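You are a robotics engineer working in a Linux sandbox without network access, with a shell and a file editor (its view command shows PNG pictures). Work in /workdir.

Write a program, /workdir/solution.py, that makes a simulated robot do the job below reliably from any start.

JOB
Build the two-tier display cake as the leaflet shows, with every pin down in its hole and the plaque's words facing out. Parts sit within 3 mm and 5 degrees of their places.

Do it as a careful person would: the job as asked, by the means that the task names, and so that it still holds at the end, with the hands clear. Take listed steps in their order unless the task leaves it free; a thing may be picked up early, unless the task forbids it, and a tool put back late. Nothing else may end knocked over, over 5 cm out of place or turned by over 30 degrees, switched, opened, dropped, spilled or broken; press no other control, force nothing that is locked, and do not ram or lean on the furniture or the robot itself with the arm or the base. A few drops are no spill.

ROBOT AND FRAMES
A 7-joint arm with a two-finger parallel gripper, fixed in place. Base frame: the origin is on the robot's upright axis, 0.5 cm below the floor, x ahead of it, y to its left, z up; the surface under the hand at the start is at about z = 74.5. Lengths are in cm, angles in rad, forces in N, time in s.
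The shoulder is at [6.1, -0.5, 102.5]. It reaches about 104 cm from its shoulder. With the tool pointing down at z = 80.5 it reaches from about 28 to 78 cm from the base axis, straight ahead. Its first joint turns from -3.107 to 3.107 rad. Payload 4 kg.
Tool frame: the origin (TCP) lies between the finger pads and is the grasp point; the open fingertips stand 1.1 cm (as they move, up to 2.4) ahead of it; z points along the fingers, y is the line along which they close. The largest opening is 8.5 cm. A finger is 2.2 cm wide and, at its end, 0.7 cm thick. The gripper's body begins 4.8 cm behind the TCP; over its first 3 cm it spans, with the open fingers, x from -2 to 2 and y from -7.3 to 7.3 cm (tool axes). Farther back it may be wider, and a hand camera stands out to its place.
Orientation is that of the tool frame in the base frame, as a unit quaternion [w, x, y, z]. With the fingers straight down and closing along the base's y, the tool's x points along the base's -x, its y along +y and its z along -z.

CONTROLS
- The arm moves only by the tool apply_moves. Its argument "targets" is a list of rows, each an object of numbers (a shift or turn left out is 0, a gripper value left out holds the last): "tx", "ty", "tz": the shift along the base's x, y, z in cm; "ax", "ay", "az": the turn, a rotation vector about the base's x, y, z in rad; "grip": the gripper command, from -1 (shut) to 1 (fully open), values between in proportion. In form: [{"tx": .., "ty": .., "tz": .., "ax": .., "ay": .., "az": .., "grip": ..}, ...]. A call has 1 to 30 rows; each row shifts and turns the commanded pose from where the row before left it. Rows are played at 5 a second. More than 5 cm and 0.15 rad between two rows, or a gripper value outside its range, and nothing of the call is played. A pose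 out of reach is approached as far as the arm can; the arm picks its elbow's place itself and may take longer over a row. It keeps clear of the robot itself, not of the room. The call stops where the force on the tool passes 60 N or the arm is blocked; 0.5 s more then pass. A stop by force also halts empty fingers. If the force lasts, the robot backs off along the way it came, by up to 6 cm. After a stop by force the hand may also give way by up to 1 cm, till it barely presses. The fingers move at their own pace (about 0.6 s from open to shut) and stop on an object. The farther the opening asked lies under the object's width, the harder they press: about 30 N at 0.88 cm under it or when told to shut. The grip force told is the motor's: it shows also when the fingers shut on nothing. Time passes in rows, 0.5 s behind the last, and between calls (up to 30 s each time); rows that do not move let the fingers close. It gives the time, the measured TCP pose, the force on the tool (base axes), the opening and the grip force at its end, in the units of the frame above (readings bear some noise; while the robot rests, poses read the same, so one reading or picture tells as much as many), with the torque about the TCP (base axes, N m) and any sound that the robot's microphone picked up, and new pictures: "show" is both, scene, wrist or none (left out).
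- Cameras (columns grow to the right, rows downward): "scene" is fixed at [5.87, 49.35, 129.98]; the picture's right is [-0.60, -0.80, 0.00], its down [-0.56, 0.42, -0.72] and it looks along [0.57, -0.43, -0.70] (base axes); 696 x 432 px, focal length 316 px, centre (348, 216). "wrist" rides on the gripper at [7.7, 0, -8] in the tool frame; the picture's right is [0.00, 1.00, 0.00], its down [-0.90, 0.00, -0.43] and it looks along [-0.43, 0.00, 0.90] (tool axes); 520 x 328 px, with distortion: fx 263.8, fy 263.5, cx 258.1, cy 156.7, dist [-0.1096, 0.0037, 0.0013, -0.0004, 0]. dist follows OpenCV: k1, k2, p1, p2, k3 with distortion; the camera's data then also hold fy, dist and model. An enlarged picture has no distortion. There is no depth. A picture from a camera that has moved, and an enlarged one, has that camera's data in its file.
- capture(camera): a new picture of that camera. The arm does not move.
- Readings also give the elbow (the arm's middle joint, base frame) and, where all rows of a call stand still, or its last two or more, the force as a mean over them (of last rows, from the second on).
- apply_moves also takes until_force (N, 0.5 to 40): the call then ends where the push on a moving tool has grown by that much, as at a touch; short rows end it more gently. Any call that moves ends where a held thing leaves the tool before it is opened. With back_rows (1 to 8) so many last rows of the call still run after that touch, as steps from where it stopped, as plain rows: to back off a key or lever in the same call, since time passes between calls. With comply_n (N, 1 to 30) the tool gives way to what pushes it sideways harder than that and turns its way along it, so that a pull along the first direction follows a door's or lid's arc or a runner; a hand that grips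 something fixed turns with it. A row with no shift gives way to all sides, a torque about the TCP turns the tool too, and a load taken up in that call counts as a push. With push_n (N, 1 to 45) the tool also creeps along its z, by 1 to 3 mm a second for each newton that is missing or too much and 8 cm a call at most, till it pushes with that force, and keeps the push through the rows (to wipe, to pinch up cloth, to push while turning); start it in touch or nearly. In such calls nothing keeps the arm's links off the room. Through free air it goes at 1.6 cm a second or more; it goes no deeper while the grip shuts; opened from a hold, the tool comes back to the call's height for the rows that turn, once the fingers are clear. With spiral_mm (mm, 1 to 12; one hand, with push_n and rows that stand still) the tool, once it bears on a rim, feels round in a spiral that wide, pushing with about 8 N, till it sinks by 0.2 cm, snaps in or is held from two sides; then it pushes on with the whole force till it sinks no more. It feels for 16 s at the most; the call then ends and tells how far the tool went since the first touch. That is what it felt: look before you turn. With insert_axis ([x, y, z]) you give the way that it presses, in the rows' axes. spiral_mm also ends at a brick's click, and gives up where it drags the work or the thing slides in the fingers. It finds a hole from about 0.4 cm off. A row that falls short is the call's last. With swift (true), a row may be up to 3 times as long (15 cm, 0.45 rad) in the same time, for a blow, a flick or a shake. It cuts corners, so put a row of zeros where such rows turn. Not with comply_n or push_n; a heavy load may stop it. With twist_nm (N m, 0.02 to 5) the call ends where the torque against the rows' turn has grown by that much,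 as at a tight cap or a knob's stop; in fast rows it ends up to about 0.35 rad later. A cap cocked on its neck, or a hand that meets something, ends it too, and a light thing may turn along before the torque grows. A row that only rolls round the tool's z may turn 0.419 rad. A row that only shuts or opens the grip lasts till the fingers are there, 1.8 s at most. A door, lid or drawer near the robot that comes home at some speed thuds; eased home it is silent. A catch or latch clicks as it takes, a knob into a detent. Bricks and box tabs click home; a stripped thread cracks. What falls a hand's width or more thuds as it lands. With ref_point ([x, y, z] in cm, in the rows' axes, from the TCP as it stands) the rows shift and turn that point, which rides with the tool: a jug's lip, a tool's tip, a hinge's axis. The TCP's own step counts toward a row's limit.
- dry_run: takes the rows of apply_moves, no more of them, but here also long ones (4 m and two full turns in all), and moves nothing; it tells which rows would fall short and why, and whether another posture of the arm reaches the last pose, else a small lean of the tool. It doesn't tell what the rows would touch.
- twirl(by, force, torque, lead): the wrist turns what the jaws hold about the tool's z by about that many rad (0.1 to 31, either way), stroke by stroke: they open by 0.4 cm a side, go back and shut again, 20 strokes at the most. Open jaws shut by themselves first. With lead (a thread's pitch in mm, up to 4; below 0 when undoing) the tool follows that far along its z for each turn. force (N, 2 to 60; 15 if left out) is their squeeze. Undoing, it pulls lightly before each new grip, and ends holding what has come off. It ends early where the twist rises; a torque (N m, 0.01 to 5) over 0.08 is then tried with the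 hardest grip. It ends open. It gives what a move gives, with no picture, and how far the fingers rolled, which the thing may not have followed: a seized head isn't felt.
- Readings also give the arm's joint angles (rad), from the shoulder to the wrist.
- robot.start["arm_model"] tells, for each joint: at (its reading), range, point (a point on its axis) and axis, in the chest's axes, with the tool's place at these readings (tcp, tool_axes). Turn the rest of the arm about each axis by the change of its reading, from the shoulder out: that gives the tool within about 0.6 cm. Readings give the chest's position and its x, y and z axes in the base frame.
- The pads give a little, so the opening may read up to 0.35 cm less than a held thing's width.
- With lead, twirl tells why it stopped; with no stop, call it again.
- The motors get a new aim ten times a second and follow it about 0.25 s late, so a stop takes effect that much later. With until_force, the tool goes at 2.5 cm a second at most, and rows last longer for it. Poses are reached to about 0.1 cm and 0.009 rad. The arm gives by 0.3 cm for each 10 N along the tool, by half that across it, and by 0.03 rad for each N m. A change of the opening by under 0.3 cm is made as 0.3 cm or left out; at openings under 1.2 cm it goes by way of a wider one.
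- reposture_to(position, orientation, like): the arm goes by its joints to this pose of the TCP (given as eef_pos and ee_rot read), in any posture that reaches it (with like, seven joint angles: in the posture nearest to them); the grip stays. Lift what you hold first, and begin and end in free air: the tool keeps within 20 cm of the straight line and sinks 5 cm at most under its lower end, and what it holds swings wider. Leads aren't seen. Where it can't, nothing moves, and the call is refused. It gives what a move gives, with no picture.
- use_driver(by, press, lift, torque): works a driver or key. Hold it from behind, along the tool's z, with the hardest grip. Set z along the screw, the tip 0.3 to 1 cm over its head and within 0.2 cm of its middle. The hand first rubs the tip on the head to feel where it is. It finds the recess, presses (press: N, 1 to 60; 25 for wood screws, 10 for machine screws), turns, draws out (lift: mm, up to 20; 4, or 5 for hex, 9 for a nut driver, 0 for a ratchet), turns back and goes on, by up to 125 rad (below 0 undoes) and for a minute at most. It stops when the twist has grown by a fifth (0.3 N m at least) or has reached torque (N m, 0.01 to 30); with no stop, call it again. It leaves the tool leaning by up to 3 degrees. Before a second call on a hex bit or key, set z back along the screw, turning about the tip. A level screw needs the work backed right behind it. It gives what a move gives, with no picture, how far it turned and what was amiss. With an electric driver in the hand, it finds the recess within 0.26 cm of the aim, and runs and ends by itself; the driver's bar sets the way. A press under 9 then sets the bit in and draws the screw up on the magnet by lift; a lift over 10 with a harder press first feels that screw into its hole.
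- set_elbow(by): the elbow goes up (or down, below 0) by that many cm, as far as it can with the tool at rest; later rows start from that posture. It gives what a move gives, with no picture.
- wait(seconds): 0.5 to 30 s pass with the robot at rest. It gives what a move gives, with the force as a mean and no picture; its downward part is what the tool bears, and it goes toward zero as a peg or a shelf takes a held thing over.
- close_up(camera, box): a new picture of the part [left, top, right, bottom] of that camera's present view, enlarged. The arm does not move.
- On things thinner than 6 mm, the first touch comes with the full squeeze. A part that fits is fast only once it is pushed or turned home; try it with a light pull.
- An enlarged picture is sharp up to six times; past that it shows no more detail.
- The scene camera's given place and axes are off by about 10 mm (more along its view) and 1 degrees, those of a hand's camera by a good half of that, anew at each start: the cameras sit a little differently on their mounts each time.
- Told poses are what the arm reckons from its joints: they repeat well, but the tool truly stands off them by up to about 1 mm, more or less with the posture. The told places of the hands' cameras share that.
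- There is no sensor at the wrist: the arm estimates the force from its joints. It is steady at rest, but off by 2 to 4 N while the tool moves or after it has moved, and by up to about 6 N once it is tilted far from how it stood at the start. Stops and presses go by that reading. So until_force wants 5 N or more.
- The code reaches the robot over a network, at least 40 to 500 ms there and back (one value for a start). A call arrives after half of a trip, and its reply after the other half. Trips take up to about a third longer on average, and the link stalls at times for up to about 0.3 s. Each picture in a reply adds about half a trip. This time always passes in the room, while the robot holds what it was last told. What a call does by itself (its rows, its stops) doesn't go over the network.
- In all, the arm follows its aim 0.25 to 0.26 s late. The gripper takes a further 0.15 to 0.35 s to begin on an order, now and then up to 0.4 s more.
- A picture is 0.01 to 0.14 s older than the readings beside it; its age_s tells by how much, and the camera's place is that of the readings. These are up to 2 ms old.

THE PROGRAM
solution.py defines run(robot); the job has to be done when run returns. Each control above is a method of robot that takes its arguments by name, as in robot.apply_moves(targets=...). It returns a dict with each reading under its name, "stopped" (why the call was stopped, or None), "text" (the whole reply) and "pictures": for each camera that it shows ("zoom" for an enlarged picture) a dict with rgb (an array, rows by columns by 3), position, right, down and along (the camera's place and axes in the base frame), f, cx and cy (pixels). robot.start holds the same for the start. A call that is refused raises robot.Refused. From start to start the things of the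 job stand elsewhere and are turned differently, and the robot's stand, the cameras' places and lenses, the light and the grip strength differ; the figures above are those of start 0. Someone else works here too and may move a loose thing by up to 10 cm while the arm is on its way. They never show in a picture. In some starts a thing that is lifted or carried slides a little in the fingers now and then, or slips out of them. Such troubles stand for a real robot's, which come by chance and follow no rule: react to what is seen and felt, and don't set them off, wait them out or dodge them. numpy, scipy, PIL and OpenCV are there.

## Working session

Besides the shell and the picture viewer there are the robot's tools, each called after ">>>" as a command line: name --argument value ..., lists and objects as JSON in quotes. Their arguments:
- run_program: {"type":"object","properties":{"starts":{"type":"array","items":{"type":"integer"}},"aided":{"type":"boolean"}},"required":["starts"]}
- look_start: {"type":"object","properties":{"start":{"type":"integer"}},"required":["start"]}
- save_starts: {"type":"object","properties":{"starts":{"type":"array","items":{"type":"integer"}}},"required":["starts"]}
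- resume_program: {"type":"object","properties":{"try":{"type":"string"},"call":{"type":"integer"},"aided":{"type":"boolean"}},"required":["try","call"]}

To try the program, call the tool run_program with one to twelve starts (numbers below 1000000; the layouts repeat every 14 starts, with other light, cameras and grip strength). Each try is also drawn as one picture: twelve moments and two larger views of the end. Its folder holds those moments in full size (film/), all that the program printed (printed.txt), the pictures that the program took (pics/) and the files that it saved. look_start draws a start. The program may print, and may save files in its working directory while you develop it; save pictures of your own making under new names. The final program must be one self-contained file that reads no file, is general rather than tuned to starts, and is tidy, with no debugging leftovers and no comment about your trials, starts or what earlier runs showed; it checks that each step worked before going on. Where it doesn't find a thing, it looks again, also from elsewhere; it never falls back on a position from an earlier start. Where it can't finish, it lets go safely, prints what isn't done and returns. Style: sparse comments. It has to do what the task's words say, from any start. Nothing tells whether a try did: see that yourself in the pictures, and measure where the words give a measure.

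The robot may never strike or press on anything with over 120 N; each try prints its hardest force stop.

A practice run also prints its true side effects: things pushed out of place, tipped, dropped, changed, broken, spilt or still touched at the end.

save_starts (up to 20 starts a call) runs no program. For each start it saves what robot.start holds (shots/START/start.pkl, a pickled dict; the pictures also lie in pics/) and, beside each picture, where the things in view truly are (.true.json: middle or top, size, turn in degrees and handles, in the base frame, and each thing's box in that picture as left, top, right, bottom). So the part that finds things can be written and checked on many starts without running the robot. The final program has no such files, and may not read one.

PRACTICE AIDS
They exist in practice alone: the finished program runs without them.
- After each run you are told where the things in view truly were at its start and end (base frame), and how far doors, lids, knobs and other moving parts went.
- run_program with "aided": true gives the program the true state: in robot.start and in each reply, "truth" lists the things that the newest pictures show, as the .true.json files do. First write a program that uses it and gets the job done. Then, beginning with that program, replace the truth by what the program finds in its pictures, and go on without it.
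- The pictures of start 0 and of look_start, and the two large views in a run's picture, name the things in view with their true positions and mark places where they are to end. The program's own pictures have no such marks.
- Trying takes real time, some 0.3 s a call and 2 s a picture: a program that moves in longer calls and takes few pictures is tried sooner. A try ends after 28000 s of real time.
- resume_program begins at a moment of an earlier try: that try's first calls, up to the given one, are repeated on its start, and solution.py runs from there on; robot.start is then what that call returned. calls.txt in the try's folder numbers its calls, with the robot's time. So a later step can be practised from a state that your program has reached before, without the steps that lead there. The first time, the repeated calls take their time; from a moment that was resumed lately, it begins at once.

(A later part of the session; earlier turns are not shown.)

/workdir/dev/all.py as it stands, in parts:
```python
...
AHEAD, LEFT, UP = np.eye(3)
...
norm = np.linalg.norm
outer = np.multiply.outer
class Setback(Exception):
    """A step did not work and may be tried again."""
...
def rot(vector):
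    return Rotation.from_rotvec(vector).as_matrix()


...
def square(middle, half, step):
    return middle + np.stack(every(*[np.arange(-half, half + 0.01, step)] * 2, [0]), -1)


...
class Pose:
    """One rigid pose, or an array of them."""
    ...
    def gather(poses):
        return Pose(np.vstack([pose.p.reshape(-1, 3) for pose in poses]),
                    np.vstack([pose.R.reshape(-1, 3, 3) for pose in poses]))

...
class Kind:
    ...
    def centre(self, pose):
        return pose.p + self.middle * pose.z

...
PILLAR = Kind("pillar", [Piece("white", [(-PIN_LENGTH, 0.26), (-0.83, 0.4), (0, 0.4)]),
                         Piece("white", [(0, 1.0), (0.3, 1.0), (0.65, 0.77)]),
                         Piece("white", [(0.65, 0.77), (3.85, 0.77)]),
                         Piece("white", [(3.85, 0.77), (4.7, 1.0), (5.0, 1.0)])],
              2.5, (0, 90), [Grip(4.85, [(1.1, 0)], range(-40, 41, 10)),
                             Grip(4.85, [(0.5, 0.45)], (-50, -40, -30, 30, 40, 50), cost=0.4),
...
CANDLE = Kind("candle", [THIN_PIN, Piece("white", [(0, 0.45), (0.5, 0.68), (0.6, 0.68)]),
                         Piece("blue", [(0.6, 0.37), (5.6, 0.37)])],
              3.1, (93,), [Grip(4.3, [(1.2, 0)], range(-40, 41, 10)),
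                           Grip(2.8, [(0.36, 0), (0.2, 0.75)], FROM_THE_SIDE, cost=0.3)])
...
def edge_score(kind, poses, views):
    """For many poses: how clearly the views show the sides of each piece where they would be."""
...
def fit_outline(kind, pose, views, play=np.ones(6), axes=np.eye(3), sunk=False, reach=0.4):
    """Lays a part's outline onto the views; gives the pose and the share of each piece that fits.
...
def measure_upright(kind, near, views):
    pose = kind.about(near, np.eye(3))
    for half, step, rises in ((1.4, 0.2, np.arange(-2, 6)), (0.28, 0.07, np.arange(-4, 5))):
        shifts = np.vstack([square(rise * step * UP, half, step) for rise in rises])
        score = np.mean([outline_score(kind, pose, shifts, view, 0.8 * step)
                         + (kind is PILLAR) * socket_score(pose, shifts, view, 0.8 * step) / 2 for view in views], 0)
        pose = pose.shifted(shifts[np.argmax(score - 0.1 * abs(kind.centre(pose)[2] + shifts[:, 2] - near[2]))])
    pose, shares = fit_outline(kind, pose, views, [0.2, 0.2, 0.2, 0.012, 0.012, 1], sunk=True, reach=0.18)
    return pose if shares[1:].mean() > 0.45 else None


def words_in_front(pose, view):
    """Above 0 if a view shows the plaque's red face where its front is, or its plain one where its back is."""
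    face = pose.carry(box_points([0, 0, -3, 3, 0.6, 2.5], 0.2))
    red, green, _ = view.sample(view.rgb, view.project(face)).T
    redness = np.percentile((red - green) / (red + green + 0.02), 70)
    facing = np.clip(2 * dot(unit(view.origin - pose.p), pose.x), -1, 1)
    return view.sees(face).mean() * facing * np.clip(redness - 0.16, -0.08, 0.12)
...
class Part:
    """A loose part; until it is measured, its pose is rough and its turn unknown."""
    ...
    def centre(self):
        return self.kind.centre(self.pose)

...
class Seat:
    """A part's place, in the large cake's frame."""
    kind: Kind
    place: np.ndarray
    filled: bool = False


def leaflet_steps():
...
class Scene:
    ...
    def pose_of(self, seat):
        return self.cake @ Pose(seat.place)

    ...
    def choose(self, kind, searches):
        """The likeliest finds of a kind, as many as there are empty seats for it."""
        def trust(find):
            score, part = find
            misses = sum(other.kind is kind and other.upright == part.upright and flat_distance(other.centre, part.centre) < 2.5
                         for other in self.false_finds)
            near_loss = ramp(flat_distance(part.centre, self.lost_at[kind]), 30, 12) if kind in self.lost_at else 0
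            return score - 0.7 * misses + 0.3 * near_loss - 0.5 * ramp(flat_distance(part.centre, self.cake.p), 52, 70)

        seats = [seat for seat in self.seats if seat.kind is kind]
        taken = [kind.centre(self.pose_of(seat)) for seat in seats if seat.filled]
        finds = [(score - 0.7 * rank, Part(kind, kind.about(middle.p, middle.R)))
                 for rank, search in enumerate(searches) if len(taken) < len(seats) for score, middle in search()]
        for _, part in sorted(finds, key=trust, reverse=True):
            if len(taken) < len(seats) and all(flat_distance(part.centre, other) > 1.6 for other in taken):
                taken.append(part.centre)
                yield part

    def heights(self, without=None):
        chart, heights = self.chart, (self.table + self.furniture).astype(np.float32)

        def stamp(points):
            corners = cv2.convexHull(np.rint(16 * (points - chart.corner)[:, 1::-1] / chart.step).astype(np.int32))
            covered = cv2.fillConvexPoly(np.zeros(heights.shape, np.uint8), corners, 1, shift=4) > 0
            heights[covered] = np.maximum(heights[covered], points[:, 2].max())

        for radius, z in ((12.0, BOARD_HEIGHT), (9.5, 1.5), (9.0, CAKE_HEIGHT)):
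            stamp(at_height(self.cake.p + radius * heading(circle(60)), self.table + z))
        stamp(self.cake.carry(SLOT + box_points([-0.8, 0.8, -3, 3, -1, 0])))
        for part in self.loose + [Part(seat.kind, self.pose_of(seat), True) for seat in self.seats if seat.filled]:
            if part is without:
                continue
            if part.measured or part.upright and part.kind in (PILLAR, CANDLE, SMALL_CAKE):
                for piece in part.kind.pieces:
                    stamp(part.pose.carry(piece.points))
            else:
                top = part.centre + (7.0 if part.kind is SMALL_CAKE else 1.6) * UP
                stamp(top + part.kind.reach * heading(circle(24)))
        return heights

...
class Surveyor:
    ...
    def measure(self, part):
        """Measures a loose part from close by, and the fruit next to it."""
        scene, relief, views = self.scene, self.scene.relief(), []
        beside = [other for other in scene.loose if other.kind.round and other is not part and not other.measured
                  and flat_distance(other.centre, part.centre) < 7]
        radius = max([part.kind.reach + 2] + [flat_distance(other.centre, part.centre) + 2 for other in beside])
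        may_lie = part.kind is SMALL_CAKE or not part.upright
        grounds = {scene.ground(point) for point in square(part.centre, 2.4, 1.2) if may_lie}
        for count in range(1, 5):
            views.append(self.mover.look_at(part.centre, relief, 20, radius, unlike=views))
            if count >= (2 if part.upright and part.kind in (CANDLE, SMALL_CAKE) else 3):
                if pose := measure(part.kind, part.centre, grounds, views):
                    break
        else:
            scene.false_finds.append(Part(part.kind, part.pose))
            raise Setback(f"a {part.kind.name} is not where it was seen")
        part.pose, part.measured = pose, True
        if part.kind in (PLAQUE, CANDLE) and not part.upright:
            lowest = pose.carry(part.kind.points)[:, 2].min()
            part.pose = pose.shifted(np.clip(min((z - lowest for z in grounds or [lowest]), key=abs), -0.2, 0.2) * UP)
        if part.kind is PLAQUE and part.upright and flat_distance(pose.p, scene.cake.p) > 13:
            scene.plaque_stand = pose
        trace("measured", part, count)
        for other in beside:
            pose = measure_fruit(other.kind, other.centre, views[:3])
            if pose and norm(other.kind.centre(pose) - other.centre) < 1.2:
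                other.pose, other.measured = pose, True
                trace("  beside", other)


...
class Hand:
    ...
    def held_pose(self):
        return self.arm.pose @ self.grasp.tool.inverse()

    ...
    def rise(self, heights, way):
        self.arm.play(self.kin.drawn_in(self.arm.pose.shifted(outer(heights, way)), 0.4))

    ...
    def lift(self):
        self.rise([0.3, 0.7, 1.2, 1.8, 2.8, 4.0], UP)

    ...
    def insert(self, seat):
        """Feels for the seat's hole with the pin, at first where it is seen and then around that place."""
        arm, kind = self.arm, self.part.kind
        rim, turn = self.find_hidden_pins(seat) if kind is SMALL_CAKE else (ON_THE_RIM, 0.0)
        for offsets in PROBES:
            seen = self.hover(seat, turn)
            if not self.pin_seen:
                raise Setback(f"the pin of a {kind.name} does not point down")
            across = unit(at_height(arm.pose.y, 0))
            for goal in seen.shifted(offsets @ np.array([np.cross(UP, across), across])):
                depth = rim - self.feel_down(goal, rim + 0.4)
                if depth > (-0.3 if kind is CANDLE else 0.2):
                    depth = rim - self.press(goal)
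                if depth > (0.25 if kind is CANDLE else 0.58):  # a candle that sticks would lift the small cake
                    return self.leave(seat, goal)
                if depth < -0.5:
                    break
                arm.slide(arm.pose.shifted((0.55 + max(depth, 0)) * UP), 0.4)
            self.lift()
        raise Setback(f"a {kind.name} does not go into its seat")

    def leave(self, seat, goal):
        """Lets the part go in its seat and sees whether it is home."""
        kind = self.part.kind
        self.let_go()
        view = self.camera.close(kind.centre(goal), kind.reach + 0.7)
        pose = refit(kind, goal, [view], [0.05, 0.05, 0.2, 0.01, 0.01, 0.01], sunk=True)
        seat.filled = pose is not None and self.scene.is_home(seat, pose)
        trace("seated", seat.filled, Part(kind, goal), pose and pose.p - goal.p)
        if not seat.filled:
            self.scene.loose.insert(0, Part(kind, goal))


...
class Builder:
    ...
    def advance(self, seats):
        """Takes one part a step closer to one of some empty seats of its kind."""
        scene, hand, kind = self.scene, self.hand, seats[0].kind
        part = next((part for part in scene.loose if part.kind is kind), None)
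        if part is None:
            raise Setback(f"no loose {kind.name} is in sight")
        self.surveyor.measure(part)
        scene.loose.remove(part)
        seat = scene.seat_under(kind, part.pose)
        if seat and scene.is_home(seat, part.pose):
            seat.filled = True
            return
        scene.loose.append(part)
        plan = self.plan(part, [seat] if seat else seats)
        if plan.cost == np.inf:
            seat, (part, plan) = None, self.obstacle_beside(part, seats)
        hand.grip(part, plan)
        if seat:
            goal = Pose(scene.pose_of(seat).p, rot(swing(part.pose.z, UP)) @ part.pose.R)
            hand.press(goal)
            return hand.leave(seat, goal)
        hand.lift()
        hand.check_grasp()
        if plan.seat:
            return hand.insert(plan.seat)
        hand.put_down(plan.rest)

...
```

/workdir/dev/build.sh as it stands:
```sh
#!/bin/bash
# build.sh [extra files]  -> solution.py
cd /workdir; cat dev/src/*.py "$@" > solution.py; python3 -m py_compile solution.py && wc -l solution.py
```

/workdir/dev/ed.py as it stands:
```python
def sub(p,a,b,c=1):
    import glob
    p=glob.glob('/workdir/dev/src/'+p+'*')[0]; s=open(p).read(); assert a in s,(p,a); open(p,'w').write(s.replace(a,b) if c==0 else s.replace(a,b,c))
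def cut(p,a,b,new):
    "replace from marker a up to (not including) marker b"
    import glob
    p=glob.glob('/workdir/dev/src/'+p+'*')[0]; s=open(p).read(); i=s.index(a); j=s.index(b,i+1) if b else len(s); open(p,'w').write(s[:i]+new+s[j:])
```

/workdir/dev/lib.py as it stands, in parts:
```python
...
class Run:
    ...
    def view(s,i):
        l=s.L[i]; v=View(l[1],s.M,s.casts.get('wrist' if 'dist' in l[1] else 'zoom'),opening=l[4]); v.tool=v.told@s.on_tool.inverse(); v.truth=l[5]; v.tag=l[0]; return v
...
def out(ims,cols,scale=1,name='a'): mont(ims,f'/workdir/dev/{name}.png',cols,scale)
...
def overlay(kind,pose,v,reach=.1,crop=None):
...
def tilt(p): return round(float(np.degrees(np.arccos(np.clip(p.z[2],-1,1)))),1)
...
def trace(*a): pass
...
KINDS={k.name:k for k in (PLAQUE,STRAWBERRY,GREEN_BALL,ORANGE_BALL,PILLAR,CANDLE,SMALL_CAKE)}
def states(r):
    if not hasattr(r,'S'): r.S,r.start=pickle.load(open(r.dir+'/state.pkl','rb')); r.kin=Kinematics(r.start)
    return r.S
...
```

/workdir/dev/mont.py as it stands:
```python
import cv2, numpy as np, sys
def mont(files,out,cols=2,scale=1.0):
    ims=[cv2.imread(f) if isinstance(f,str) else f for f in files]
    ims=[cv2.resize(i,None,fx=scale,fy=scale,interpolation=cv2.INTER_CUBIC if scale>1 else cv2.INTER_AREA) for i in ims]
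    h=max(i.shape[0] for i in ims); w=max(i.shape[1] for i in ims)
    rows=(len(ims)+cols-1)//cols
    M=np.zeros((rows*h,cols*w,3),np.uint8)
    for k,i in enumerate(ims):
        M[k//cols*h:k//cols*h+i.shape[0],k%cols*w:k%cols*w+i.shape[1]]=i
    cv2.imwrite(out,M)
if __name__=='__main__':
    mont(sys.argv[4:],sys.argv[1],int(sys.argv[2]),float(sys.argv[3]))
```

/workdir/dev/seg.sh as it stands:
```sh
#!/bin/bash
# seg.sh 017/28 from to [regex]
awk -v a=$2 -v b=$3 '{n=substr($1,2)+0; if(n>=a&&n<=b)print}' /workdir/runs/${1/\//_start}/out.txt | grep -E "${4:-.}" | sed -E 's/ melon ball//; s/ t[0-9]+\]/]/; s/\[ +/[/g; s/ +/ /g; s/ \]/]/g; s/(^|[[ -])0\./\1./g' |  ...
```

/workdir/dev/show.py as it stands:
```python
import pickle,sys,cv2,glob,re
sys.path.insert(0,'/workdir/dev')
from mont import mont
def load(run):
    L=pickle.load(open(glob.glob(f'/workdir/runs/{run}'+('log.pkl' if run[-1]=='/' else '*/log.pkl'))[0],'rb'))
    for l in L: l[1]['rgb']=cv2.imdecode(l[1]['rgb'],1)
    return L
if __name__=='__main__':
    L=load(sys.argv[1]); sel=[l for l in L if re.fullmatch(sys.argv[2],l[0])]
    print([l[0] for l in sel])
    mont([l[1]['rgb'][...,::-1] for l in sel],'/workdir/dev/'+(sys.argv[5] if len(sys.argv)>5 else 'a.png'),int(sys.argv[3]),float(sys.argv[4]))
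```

```bash
cd /workdir; W=170 dev/seg.sh 034/55 220 425 | grep -vE "set_elbow|track|tipped|fallen|squeeze" | sed -E 's/<true \[[-0-9. ]*[1-9][0-9]*\.[0-9]*[-0-9. ]*\] tilt [0-9]+>//' | head -50; cat dev/t_st.py
```

```text
[220 p76] seated True candle [53.49 18.19 95.55] tilt .0 <true [.11 -.09 -.] tilt 0> [.02 -.02 .13]
[224 p78] measured candle [51.81 -10.88 80.28] tilt .5  2
[224 p78] plan cost .74 lean 10 gamma 10 skew 0 gc .00 room 1.3 seat [3.2 -1.85 9.83]
[229 p79] SETBACK a candle has been moved
[275 p101] stock [52.69 21.84 82.67] -167.7 candl[51.8 -11.2 80.3]; candl[53.5 -14.7 80.3]
[280 p103] measured candle [51.79 -10.91 80.34] tilt 1.5  2
[280 p103] plan cost .76 lean 8 gamma 10 skew 0 gc .00 room 1.3 seat [3.2 -1.85 9.83]
[284 p104] last look [-.03 .07 .01]
[286 p104] gripped .81 .7 39.7 [.1 -.02 -.]
[288 p105] in hand candle [51.83 -11.02 84.19] tilt 1.5  [.02 -.01 .13] [.2 .01 -.04]
[291 p107] in hand candle [49.17 22.96 102.55] tilt .3  [.03 -.01 .15] [.17 . -.03]
[293 p107] felt [-.01 .06 1.33] True F[-.9 -1.7 .8]
[294 p107] press [-.06 .01 1.3] F[-1.3 -1.1 8.9]
[299 p109] in hand candle [49.2 22.94 102.5] tilt .2  [.03 -.01 .18] [.08 -.01 -.01]
[301 p109] felt [-.02 .07 1.3] True F[-1.3 -2.2 -.1]
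[302 p109] press [.01 .03 1.29] F[-2.6 -2.4 8.]
[305 p109] felt [.03 .04 1.26] True F[.6 -1.8 -.5]
[306 p109] press [.04 .05 1.25] F[-.7 -1.9 7.9]
[309 p109] felt [.03 .03 .34] True F[-.4 -.9 1.5]
[310 p109] press [.02 .06 .32] F[-1. -.6 9.6]
[313 p110] seated False candle [49.46 22.78 95.55] tilt .0  [.05 .06 .33]
[317 p112] measured candle [49.7 22.77 95.45] tilt 1.1  2
[317 p112] plan cost 1.14 lean 11 gamma 10 skew 0 gc .00 room 1.3 seat [3.2 -1.85 9.83]
[322 p113] SETBACK a candle has been moved
[368 p135] stock [52.72 21.86 82.67] -167.8 candl[53.5 -15. 80.3]
[373 p137] measured candle [53.68 -14.8 80.27] tilt .3  2
[373 p137] plan cost .36 lean 10 gamma 10 skew 0 gc .00 room 1.3 seat [3.2 -1.85 9.83]
[377 p138] last look [.01 .01 -.01]
[379 p138] gripped .81 .7 39.4 [.05 .06 -.04]
[381 p139] in hand candle [53.63 -14.82 84.26] tilt .8  [.01 -.01 .02] [.51 .03 -.09]
[384 p141] in hand candle [49.29 23.03 102.56] tilt .2  [. . .02] [.46 .01 -.08]
[386 p141] felt [-.03 .1 2.43] True F[-1.5 -.3 1.4]
[390 p143] in hand candle [49.22 22.93 102.42] tilt .2  [.01 . .06] [.51 . -.09]
[392 p143] felt [-.25 .27 2.46] True F[-1. .1 1.9]
[396 p145] in hand candle [49.37 22.78 102.49] tilt .2  [.02 .01 .1] [.51 .02 -.09]
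[398 p145] felt [-.07 .08 1.73] True F[.2 -.7 1.5]
[401 p145] felt [-.07 .16 1.61] True F[-1.5 -.1 1.2]
[402 p145] press [-.04 .09 1.54] F[-4.4 1.2 8.4]
[405 p145] felt [.02 .05 1.71] True F[-1.4 -.9 3.5]
[408 p145] felt [-.07 .02 1.76] True F[-1.5 -1.1 2.4]
[413 p147] in hand candle [49.41 22.81 102.45] tilt .1  [.02 .01 .12] [.49 .01 -.08]
[415 p147] felt [-.19 .2 2.41] True F[-2.4 -.4 2.2]
[416 p147] SETBACK a candle does not go into its seat
[420 p147] felt [-.05 .02 -.27] True F[-.4 -1.9 .]
from lib import *
# t_st.py cols crop run:call[,call] ...  overlays of the part in the state at a call on its pictures
ims=[]
for a in sys.argv[3:]:
    n,cs=a.split(':'); r=Run(n.replace('/','_start')); S=states(r)
    for c in cs.split(','):
        s=[x for x in S if x['n']<=int(c) and x['part']][-1]; k=KINDS[s['part'][0][0]]; p=Pose(*s['part'][0][1])
        for i in range(s['pic']-(s['tag']=='measured'),s['pic']+1): ims.append(overlay(k,p,r.view(i),crop=int(sys.argv[2]) or None))
out(ims,int(sys.argv[1]),1)
```

```bash
cd /workdir; cat > /tmp/t.py <<'E'
import sys; sys.path.insert(0,'/workdir/dev')
from lib import *
r=Run('034_start55'); S=states(r); ims=[]
for c,pics in ((224,(77,78,79)),(288,(105,)),(313,(110,)),(317,(111,112,113))):
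    s=[x for x in S if x['n']<=int(c) and x['part']][-1]; p=Pose(*s['part'][0][1])
    for i in pics:
        v=r.view(i); ims.append(overlay(CANDLE,p,v,crop=300)); print(i,fit_outline(CANDLE,p,[v],[0.1, 0.1, 0.03, 0.005, 0.005, 0.005],sunk=True)[1],[(t['centre'],t.get('tilt')) for t in v.truth if 'candle' in t['name'] and norm(t['centre']-CANDLE.centre(p))<2])
out(ims,4,1)
E
python3 /tmp/t.py
```

```text
77 [0.33 0.78 0.09] []
78 [0.14 0.68 0.19] []
79 [0.11 0.24 0.44] []
105 [0.1  0.67 0.68] []
110 [0.14 0.59 0.85] []
111 [0.33 0.78 0.78] []
112 [0.2  0.41 0.16] []
113 [0.11 0.31 0.51] []
```

View /workdir/dev/a.png

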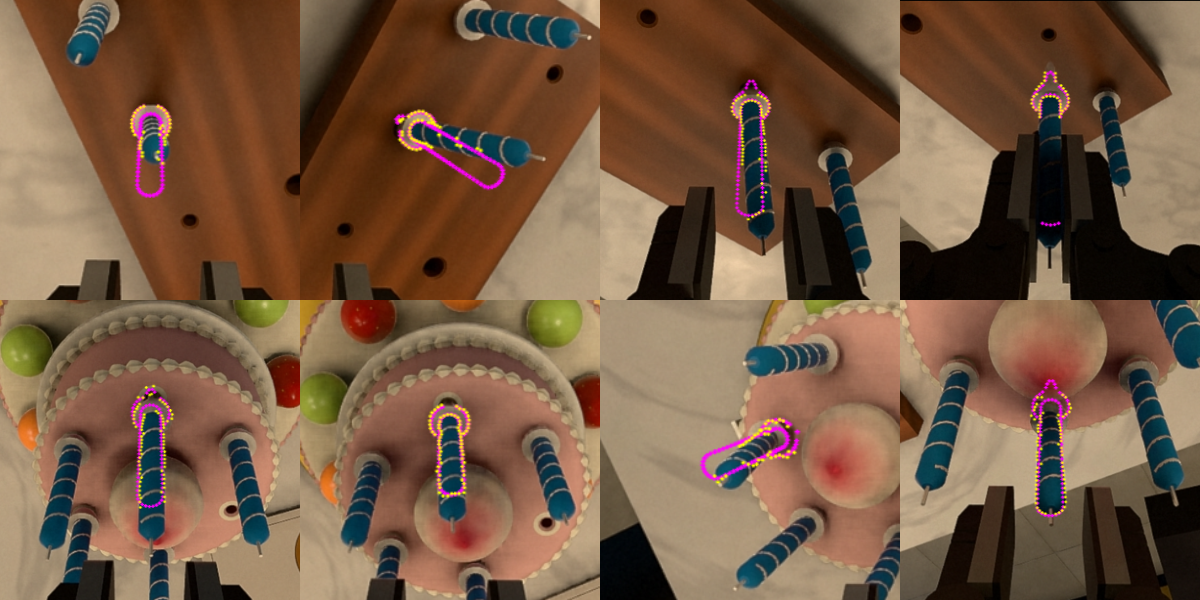

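```bash
cd /workdir/dev && python3 - <<'E'
from ed import *
sub('74_','''    pose, shares = fit_outline(kind, pose, views, [0.2, 0.2, 0.2, 0.012, 0.012, 1], sunk=True, reach=0.18)
    return pose if''','''    pose, shares = fit_outline(kind, pose, views, [0.2, 0.2, 0.2, 0.012, 0.012, 1], sunk=True, reach=0.18)
    trace("upright", shares)
    if shares[1:].min() < 0.5:
        pivots = outer([0.5, 2.5, 4.8], UP)
        guesses = Pose.gather([pose @ Pose(pivots[:, None], rot(square(0, 0.4, 0.04))) @ Pose(-pivots[:, None])])
        crooked, better = fit_outline(kind, guesses[edge_score(kind, guesses, views).argmax()], views, sunk=True)
        trace("crooked", better, Part(kind, crooked))
        if better[1:].mean() > shares[1:].mean() + 0.15:
            pose, shares = crooked, better
    return pose if''')
sub('76_','''    """A part's place, in the large cake's frame."""''','''    """A part's place, in the large cake's frame; a doubtful one may hold a part that is not home."""''')
sub('76_','''    filled: bool = False
''','''    filled: bool = False
    doubtful: bool = False
''')
sub('76_','''        for _, part in sorted(finds, key=trust''','''        finds += [(9.0, Part(kind, self.pose_of(seat))) for seat in seats if seat.doubtful and not seat.filled]
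        for _, part in sorted(finds, key=trust''')
sub('76_','''    def heights(self, without=None):''','''    def refute(self, part):
        """Notes that a part is not where it was taken to be."""
        self.false_finds.append(Part(part.kind, part.pose))
        for seat in self.seats:
            seat.doubtful &= norm(self.pose_of(seat).p - part.pose.p) > 1

    def heights(self, without=None):''')
sub('85_','scene.false_finds.append(Part(part.kind, part.pose))','scene.refute(part)')
sub('90_','''        if not seat.filled:
            self.scene.loose.insert''','''        if not seat.filled:
            seat.doubtful = True
            self.scene.loose.insert''')
sub('90_','''        raise Setback(f"a {kind.name} does not go into its seat")''','''        seat.doubtful = kind in (PILLAR, CANDLE)
        raise Setback(f"a {kind.name} does not go into its seat")''')
sub('90_','''        plan = self.plan(part, [seat] if seat else seats)
''','''        seats = [seat] if seat else [seat for seat in seats if not seat.doubtful] or seats
        plan = self.plan(part, seats)
''')
sub('90_','''        self.rise([0.3, 0.7, 1.2, 1.8, 2.8, 4.0], UP)''','''        axis = self.held_pose().z
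        self.rise([0.3, 0.7, 1.2, 1.8, 2.8, 4.0], axis if 0.9 < axis[2] < 0.997 else UP)''')
E
cd ..; cat > /tmp/t.py <<'E'
import sys; sys.path.insert(0,'/workdir/dev')
from lib import *
import lib
T=[]; lib.trace=lambda *a:T.append(a)
for d in ['034_start55']+[os.path.basename(x) for x in sorted(glob.glob('/workdir/runs/030*')+glob.glob('/workdir/runs/029*'))]:
    r=Run(d); n=0
    for s in states(r):
        if s['tag']=='measured' and s['part'][0][0] in('candle','pillar'):
            k=KINDS[s['part'][0][0]]; p=Pose(*s['part'][0][1])
            if tilt(p)>20: continue
            T.clear(); n+=1; q=measure_upright(k,k.centre(p),[r.view(i) for i in range(s['pic']-(1 if k is CANDLE else 2),s['pic']+1)])
            if len(T)>1 and T[1][1][1:].mean()>T[0][1][1:].mean()+.06: print(d,s['n'],k.name,T[0][1][1:],T[1][1][1:],tilt(T[1][2].pose),q and tilt(q))
E
python3 /tmp/t.py
```

```text
034_start55 224 candle [0.86 0.13] [0.93 0.75] 12.7 12.7
034_start55 280 candle [0.82 0.48] [0.95 0.87] 13.1 13.1
034_start55 317 candle [0.52 0.45] [0.94 0.83] 11.1 11.1
```

```bash
cd /workdir; cat dev/x_drop.py; for f in runs/0{16,17,18,19,20,21,22,24,29,30}*/out.txt; do awk -v f=$f '/measured/{k=$5} /gripped/{n++; s=0} /STOP.*left/{if(!s)printf "%s:%d:%s ", substr(f,6,11),n,k; s=1}' $f; done 2>/dev/null
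```

```text
# practice only: let parts fall to exercise the recovery
DROPS={'plaque':[1],'pillar':[1],'candle':[1,3,5,7]}; ONLY=(PLAQUE,PILLAR,SMALL_CAKE,CANDLE); MAXSB=5; LIFTS={}
Builder.undone=lambda self:[s for s in self.scene.seats if not s.filled and s.kind in ONLY]
xfill=Builder.fill
def fill(self,kind):
    global ONLY
    try: xfill(self,kind)
    except Abort:
        if kind is not PLAQUE: raise
        ONLY=ONLY[1:]; SB.clear(); self.recover()
Builder.fill=fill
xgrip=Hand.grip
def grip(self,part,plan):
    xgrip(self,part,plan); n=LIFTS[part.kind.name]=LIFTS.get(part.kind.name,0)+1
    if n in DROPS.get(part.kind.name,[]) and part.pose.z[2]>.9 and flat_distance(part.centre,self.scene.cake.p)>13:
        self.lift(); self.arm.slide(self.arm.pose.shifted(np.array([1.,.5*n,2.]))); self.arm.set_opening(self.grasp.width+.8); self.arm.set_opening(self.grasp.width-.9); trace('DROPPED')
Hand.grip=grip
016_start30:11:stopped 017_start30:14:stopped 018_start32:29:stopped 021_start37:14:stopped 022_start35:7:stopped 022_start40:4:stopped 022_start41:15:stopped 024_start50:23:stopped 024_start56:8:stopped 024_start56:17:stopped 024_start56:18:stopped 029_start50:4:stopped 029_start55:23:stopped 030_start72:7:stopped 030_start72:13:stopped 
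```

```bash
cd /workdir; cat dev/x_dev.py dev/x_drop.py > /tmp/x.py; dev/build.sh /tmp/x.py
```

```text
2381 solution.py
```

>>> run_program --starts '[37,44,45,46,47,48]' --aided true

```text
start 37: the program ran to its end; ended at 1346 s after 729 calls; force stops 0; side effects: none; picture: runs/035_start37/film.png
truly, at the start (base frame, cm): large display cake middle [53.2, 15.9, 78.6], turned -87.0 degrees; wax strawberry middle [68.6, 41.5, 76.1], turned -160.0 degrees; green melon ball middle [43.1, 54.7, 76.2], turned 80.0 degrees; orange melon ball middle [40.5, 33.0, 75.7], turned 106.0 degrees; wax strawberry middle [28.6, 36.9, 76.0], turned 102.0 degrees; green melon ball middle [42.1, 51.9, 76.5], turned -168.0 degrees; orange melon ball middle [35.6, 27.7, 75.7], turned 61.0 degrees; wax strawberry middle [35.1, 47.2, 76.1], turned -171.0 degrees; green melon ball middle [34.5, 33.0, 75.8], turned -122.0 degrees; orange melon ball middle [65.6, 36.5, 76.0], turned -84.0 degrees; cake pillar middle [32.3, -6.3, 77.8], turned 76.0 degrees; cake pillar middle [38.0, 5.9, 77.8], turned 128.0 degrees; cake pillar middle [31.8, 14.0, 77.8], turned -164.0 degrees; small display cake middle [64.3, -7.2, 79.6], turned 34.0 degrees; birthday candle middle [39.6, -23.6, 79.2], turned 91.0 degrees; birthday candle middle [44.1, -5.1, 79.2], turned 91.0 degrees
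truly, at the end (base frame, cm): large display cake middle [53.2, 15.9, 78.6], turned -87.0 degrees; wax strawberry middle [68.6, 41.5, 76.1], turned -160.0 degrees; green melon ball middle [43.1, 54.7, 76.2], turned 80.0 degrees; orange melon ball middle [40.5, 33.0, 75.7], turned 106.0 degrees; wax strawberry middle [28.6, 36.9, 76.0], turned 102.0 degrees; green melon ball middle [42.1, 51.9, 76.5], turned -168.0 degrees; orange melon ball middle [35.6, 27.7, 75.7], turned 61.0 degrees; wax strawberry middle [35.1, 47.2, 76.1], turned -171.0 degrees; green melon ball middle [34.5, 33.0, 75.8], turned -122.0 degrees; orange melon ball middle [65.6, 36.5, 76.0], turned -84.0 degrees; cake pillar middle [51.7, 12.7, 84.2], turned -149.0 degrees; cake pillar middle [51.3, 18.9, 84.2], turned 100.0 degrees; cake pillar middle [56.9, 16.1, 84.2], turned 40.0 degrees; small display cake middle [53.3, 15.9, 91.3], turned 33.0 degrees; birthday candle middle [56.4, 18.0, 94.6], turned 148.0 degrees; birthday candle middle [50.0, 17.5, 94.6], turned -129.0 degrees
[72 p31 t140] SETBACK a plaque slipped out of the fingers
[159 p65 t310] SETBACK a pillar slipped out of the fingers
[338 p130 t634] SETBACK a candle slipped out of the fingers
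[420 p162 t776] SETBACK a candle slipped out of the fingers
[503 p194 t915] SETBACK a candle slipped out of the fingers
[729 p274 t1346] END 11 real 923 cpu 151

start 44: the program ran to its end; ended at 2154 s after 1212 calls; force stops 0; side effects: none; picture: runs/035_start44/film.png
truly, at the start (base frame, cm): large display cake middle [42.7, 46.9, 77.3], turned -71.0 degrees; wax strawberry middle [14.2, 47.8, 74.7], turned 175.0 degrees; green melon ball middle [21.1, 54.6, 76.1], turned -10.0 degrees; orange melon ball middle [10.2, 68.4, 74.4], turned 8.0 degrees; wax strawberry middle [7.2, 72.0, 74.6], turned 126.0 degrees; green melon ball middle [32.1, 75.4, 74.4], turned -124.0 degrees; orange melon ball middle [18.1, 75.9, 75.1], turned 123.0 degrees; wax strawberry middle [19.7, 73.3, 74.7], turned -132.0 degrees; green melon ball middle [26.9, 50.2, 74.4], turned 10.0 degrees; orange melon ball middle [37.1, 28.1, 74.4], turned -139.0 degrees; cake pillar middle [39.1, 7.4, 76.5], turned 86.0 degrees; cake pillar middle [72.6, 17.0, 76.5], turned 50.0 degrees; cake pillar middle [33.2, 17.6, 76.5], turned 24.0 degrees; small display cake middle [59.0, 28.1, 78.3], turned -71.0 degrees; birthday candle middle [48.7, 4.7, 77.9], turned 111.0 degrees; birthday candle middle [46.4, 23.5, 77.9], turned 111.0 degrees
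truly, at the end (base frame, cm): large display cake middle [42.7, 46.9, 77.3], turned -71.0 degrees; wax strawberry middle [14.2, 47.8, 74.7], turned 175.0 degrees; green melon ball middle [21.1, 54.6, 76.1], turned -10.0 degrees; orange melon ball middle [10.2, 68.4, 74.4], turned 8.0 degrees; wax strawberry middle [7.2, 72.0, 74.6], turned 126.0 degrees; green melon ball middle [32.1, 75.4, 74.4], turned -124.0 degrees; orange melon ball middle [18.1, 75.9, 75.1], turned 123.0 degrees; wax strawberry middle [19.7, 73.3, 74.7], turned -132.0 degrees; green melon ball middle [26.9, 50.2, 74.4], turned 10.0 degrees; orange melon ball middle [37.1, 28.1, 74.4], turned -139.0 degrees; cake pillar middle [42.1, 43.3, 82.9], turned -169.0 degrees; small display cake middle [42.7, 46.9, 90.0], turned -70.0 degrees; birthday candle middle [39.1, 47.5, 93.3], turned -90.0 degrees; birthday candle middle [44.0, 43.4, 93.3], turned 131.0 degrees; birthday candle middle [40.4, 44.0, 93.3], turned -26.0 degrees; birthday candle middle [56.4, 24.9, 74.0], turned -92.0 degrees
[76 p31 t145] SETBACK a plaque slipped out of the fingers
[169 p65 t324] SETBACK a pillar slipped out of the fingers
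[354 p130 t657] SETBACK a candle slipped out of the fingers
[444 p164 t808] SETBACK a candle slipped out of the fingers
[535 p196 t965] SETBACK a candle slipped out of the fingers
[1212 p385 t2154] END 10 real 1350 cpu 203

start 45: the program ran to its end; ended at 2410 s after 1210 calls; force stops 0; side effects: none; picture: runs/035_start45/film.png
truly, at the start (base frame, cm): large display cake middle [63.3, 17.7, 77.1], turned -87.0 degrees; wax strawberry middle [69.6, 56.8, 74.5], turned -2.0 degrees; green melon ball middle [64.4, 36.3, 75.0], turned 151.0 degrees; orange melon ball middle [65.5, 41.4, 74.2], turned -64.0 degrees; wax strawberry middle [40.2, 26.3, 74.5], turned 78.0 degrees; green melon ball middle [32.1, 49.3, 74.2], turned 152.0 degrees; orange melon ball middle [50.7, 22.5, 74.2], turned 119.0 degrees; wax strawberry middle [40.0, 4.4, 74.5], turned 54.0 degrees; green melon ball middle [28.7, 51.4, 74.4], turned -99.0 degrees; orange melon ball middle [66.9, 30.2, 74.7], turned -127.0 degrees; cake pillar middle [47.9, -0.9, 76.3], turned 17.0 degrees; cake pillar middle [45.3, -11.6, 76.3], turned 15.0 degrees; cake pillar middle [73.7, 0.9, 76.3], turned -157.0 degrees; small display cake middle [84.5, -0.2, 78.1], turned -87.0 degrees; birthday candle middle [59.9, -24.6, 77.7], turned 112.0 degrees; birthday candle middle [57.4, -5.8, 77.7], turned 112.0 degrees
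truly, at the end (base frame, cm): large display cake middle [63.3, 17.7, 77.1], turned -87.0 degrees; wax strawberry middle [69.6, 56.8, 74.5], turned -2.0 degrees; green melon ball middle [64.4, 36.3, 75.0], turned 151.0 degrees; orange melon ball middle [65.5, 41.4, 74.2], turned -64.0 degrees; wax strawberry middle [40.2, 26.3, 74.5], turned 78.0 degrees; green melon ball middle [32.1, 49.3, 74.2], turned 152.0 degrees; orange melon ball middle [50.7, 22.5, 74.2], turned 119.0 degrees; wax strawberry middle [40.0, 4.4, 74.5], turned 54.0 degrees; green melon ball middle [28.7, 51.4, 74.4], turned -99.0 degrees; orange melon ball middle [66.9, 30.2, 74.7], turned -127.0 degrees; cake pillar middle [61.7, 14.5, 82.7], turned 115.0 degrees; cake pillar middle [61.3, 20.8, 82.7], turned -35.0 degrees; small display cake middle [63.4, 17.7, 89.8], turned -86.0 degrees; birthday candle middle [66.7, 16.1, 93.1], turned 70.0 degrees; birthday candle middle [65.5, -4.5, 73.8], turned -43.0 degrees; birthday candle middle [63.1, 21.4, 93.1], turned -64.0 degrees
[70 p31 t144] SETBACK a plaque slipped out of the fingers
[157 p65 t329] SETBACK a pillar slipped out of the fingers
[342 p131 t701] SETBACK a candle slipped out of the fingers
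[426 p163 t860] SETBACK a candle slipped out of the fingers
[509 p195 t1021] SETBACK a candle slipped out of the fingers
[1210 p390 t2409] END 10 real 1426 cpu 208

start 46: the program ran to its end; ended at 1583 s after 769 calls; force stops 0; side effects: cake candle on the floor; picture: runs/035_start46/film.png
truly, at the start (base frame, cm): large display cake middle [45.4, 45.9, 78.4], turned -57.0 degrees; wax strawberry middle [13.0, 73.5, 75.8], turned 128.0 degrees; green melon ball middle [35.1, 33.1, 76.3], turned -150.0 degrees; orange melon ball middle [6.1, 59.6, 75.8], turned 158.0 degrees; wax strawberry middle [20.1, 34.9, 75.9], turned 46.0 degrees; green melon ball middle [12.2, 50.5, 76.3], turned 168.0 degrees; orange melon ball middle [29.4, 87.7, 76.3], turned 82.0 degrees; wax strawberry middle [23.0, 85.6, 75.9], turned 32.0 degrees; green melon ball middle [44.7, 61.8, 75.5], turned -20.0 degrees; orange melon ball middle [39.0, 57.1, 76.3], turned 127.0 degrees; cake pillar middle [37.9, 10.1, 77.6], turned 46.0 degrees; cake pillar middle [36.2, 17.7, 77.6], turned -83.0 degrees; cake pillar middle [61.1, 1.8, 77.6], turned -175.0 degrees; small display cake middle [68.8, 27.6, 79.4], turned -34.0 degrees; birthday candle middle [50.5, 6.8, 79.0], turned 122.0 degrees; birthday candle middle [44.7, 24.9, 79.0], turned 122.0 degrees
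truly, at the end (base frame, cm): large display cake middle [45.4, 45.9, 78.4], turned -57.0 degrees; wax strawberry middle [13.0, 73.5, 75.8], turned 128.0 degrees; green melon ball middle [35.1, 33.1, 76.3], turned -150.0 degrees; orange melon ball middle [6.1, 59.6, 75.8], turned 158.0 degrees; wax strawberry middle [20.1, 34.9, 75.9], turned 46.0 degrees; green melon ball middle [12.2, 50.5, 76.3], turned 168.0 degrees; orange melon ball middle [29.4, 87.7, 76.3], turned 82.0 degrees; wax strawberry middle [23.0, 85.6, 75.9], turned 32.0 degrees; green melon ball middle [44.7, 61.8, 75.5], turned -20.0 degrees; orange melon ball middle [39.0, 57.1, 76.3], turned 127.0 degrees; cake pillar middle [48.5, 47.9, 84.0], turned -97.0 degrees; cake pillar middle [45.6, 42.3, 84.0], turned 28.0 degrees; cake pillar middle [42.2, 47.5, 84.0], turned -37.0 degrees; small display cake middle [45.4, 45.9, 91.1], turned -57.0 degrees; birthday candle middle [43.3, 49.0, 94.4], turned -70.0 degrees; birthday candle middle [41.7, 45.8, 94.4], turned -93.0 degrees
[72 p31 t154] SETBACK a plaque slipped out of the fingers
[164 p65 t357] SETBACK a pillar slipped out of the fingers
[352 p134 t743] SETBACK a candle slipped out of the fingers
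[437 p166 t908] SETBACK a candle slipped out of the fingers
[525 p198 t1070] SETBACK a candle slipped out of the fingers
[651 p247 t1332] SETBACK a candle is not where it was seen
[712 p273 t1455] SETBACK a candle is not where it was seen
[767 p299 t1571] SETBACK a candle is not where it was seen
[767 p299 t1571] SETBACK there is no free way for the hand
[767 p299 t1571] SETBACK there is no free way for the hand
[769 p299 t1583] END 9 real 1040 cpu 174

start 47: the program ran to its end; ended at 2379 s after 1107 calls; force stops 0; side effects: cake candle on the floor; picture: runs/035_start47/film.png
truly, at the start (base frame, cm): large display cake middle [40.8, 43.6, 78.8], turned -55.0 degrees; wax strawberry middle [34.8, 60.7, 76.3], turned -145.0 degrees; green melon ball middle [12.6, 50.8, 76.7], turned -95.0 degrees; orange melon ball middle [4.5, 54.9, 76.7], turned -138.0 degrees; wax strawberry middle [27.6, 73.3, 76.2], turned -150.0 degrees; green melon ball middle [-4.5, 70.1, 75.9], turned 142.0 degrees; orange melon ball middle [10.4, 78.3, 75.9], turned 66.0 degrees; wax strawberry middle [41.2, 63.9, 76.3], turned -176.0 degrees; green melon ball middle [28.6, 38.1, 76.7], turned -10.0 degrees; orange melon ball middle [16.3, 35.4, 75.9], turned 158.0 degrees; cake pillar middle [37.9, 11.2, 78.0], turned 27.0 degrees; cake pillar middle [64.4, -1.3, 78.0], turned -16.0 degrees; cake pillar middle [30.4, 24.2, 78.0], turned -16.0 degrees; small display cake middle [65.2, 34.0, 79.8], turned 49.0 degrees; birthday candle middle [51.5, 4.5, 79.4], turned 125.0 degrees; birthday candle middle [44.7, 22.2, 79.4], turned 125.0 degrees
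truly, at the end (base frame, cm): large display cake middle [40.8, 43.6, 78.8], turned -55.0 degrees; wax strawberry middle [34.8, 60.7, 76.3], turned -145.0 degrees; green melon ball middle [12.6, 50.8, 76.7], turned -95.0 degrees; orange melon ball middle [4.5, 54.9, 76.7], turned -138.0 degrees; wax strawberry middle [27.6, 73.3, 76.2], turned -150.0 degrees; green melon ball middle [-4.5, 70.1, 75.9], turned 142.0 degrees; orange melon ball middle [10.4, 78.3, 75.9], turned 66.0 degrees; wax strawberry middle [41.2, 63.9, 76.3], turned -176.0 degrees; green melon ball middle [28.6, 38.1, 76.7], turned -10.0 degrees; orange melon ball middle [16.3, 35.4, 75.9], turned 158.0 degrees; cake pillar middle [43.8, 45.6, 84.4], turned -156.0 degrees; small display cake middle [40.9, 43.5, 91.5], turned 65.0 degrees; birthday candle middle [39.3, 40.2, 94.8], turned 84.0 degrees; birthday candle middle [38.7, 46.5, 94.8], turned -20.0 degrees; birthday candle middle [43.0, 40.5, 94.8], turned -5.0 degrees; birthday candle middle [56.1, 18.9, 75.5], turned -157.0 degrees
[74 p31 t154] SETBACK a plaque slipped out of the fingers
[134 p57 t283] SETBACK a plaque is not where it was seen
[189 p83 t414] SETBACK a plaque is not where it was seen
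[246 p109 t543] SETBACK a plaque is not where it was seen
[306 p135 t683] SETBACK a plaque is not where it was seen
[368 p161 t820] SETBACK a pillar slipped out of the fingers
[561 p227 t1203] SETBACK a candle slipped out of the fingers
[644 p259 t1371] SETBACK a candle slipped out of the fingers
[730 p291 t1547] SETBACK a candle slipped out of the fingers
[855 p337 t1821] SETBACK a candle is not where it was seen
[924 p369 t1974] SETBACK a plaque is not where it was seen
[985 p395 t2111] SETBACK a candle is not where it was seen
[1044 p423 t2241] SETBACK a candle cannot be gripped where it lies
[1106 p451 t2372] SETBACK a candle cannot be gripped where it lies
[1107 p451 t2378] END 8 real 1682 cpu 500

start 48: the program ran to its end; ended at 3095 s after 1505 calls; force stops 0; side effects: none; picture: runs/035_start48/film.png
truly, at the start (base frame, cm): large display cake middle [45.7, 52.4, 77.4], turned 125.0 degrees; wax strawberry middle [41.8, 71.2, 74.8], turned -77.0 degrees; green melon ball middle [25.6, 48.5, 74.5], turned -36.0 degrees; orange melon ball middle [14.5, 55.7, 75.2], turned -108.0 degrees; wax strawberry middle [19.7, 83.4, 74.8], turned -168.0 degrees; green melon ball middle [11.9, 55.4, 75.2], turned -179.0 degrees; orange melon ball middle [12.1, 52.9, 74.7], turned 122.0 degrees; wax strawberry middle [27.5, 84.5, 74.8], turned 5.0 degrees; green melon ball middle [5.9, 73.5, 75.2], turned 30.0 degrees; orange melon ball middle [32.2, 49.4, 75.2], turned -24.0 degrees; cake pillar middle [31.5, 28.4, 76.6], turned 171.0 degrees; cake pillar middle [28.8, 33.1, 76.6], turned 72.0 degrees; cake pillar middle [63.8, 14.8, 76.6], turned 126.0 degrees; small display cake middle [58.7, 35.2, 78.4], turned -125.0 degrees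; birthday candle middle [48.9, 11.0, 78.0], turned 128.0 degrees; birthday candle middle [41.3, 28.3, 78.0], turned 128.0 degrees
truly, at the end (base frame, cm): large display cake middle [45.7, 52.4, 77.4], turned 125.0 degrees; wax strawberry middle [41.8, 71.2, 74.8], turned -77.0 degrees; green melon ball middle [25.6, 48.5, 74.5], turned -36.0 degrees; orange melon ball middle [14.5, 55.7, 75.2], turned -108.0 degrees; wax strawberry middle [19.7, 83.4, 74.8], turned -168.0 degrees; green melon ball middle [11.9, 55.4, 75.2], turned -179.0 degrees; orange melon ball middle [12.1, 52.9, 74.7], turned 122.0 degrees; wax strawberry middle [27.5, 84.5, 74.8], turned 5.0 degrees; green melon ball middle [5.9, 73.5, 75.2], turned 30.0 degrees; orange melon ball middle [32.2, 49.4, 75.2], turned -24.0 degrees; small display cake middle [45.7, 52.3, 90.1], turned 6.0 degrees; birthday candle middle [49.4, 52.7, 93.4], turned 44.0 degrees; birthday candle middle [47.9, 49.3, 93.4], turned -148.0 degrees; birthday candle middle [44.3, 48.9, 93.4], turned 18.0 degrees; birthday candle middle [42.1, 51.9, 93.4], turned -136.0 degrees; birthday candle middle [53.1, 32.3, 74.1], turned -95.0 degrees
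[72 p31 t153] SETBACK a plaque slipped out of the fingers
[138 p57 t302] SETBACK a plaque is not where it was seen
[193 p83 t426] SETBACK a plaque is not where it was seen
[255 p109 t568] SETBACK a plaque is not where it was seen
[315 p135 t701] SETBACK a plaque is not where it was seen
[377 p161 t837] SETBACK a pillar slipped out of the fingers
[572 p227 t1222] SETBACK a candle slipped out of the fingers
[656 p259 t1389] SETBACK a candle slipped out of the fingers
[741 p291 t1555] SETBACK a candle slipped out of the fingers
[934 p357 t1974] SETBACK a plaque is not where it was seen
[1505 p517 t3095] END 9 real 1984 cpu 451
```

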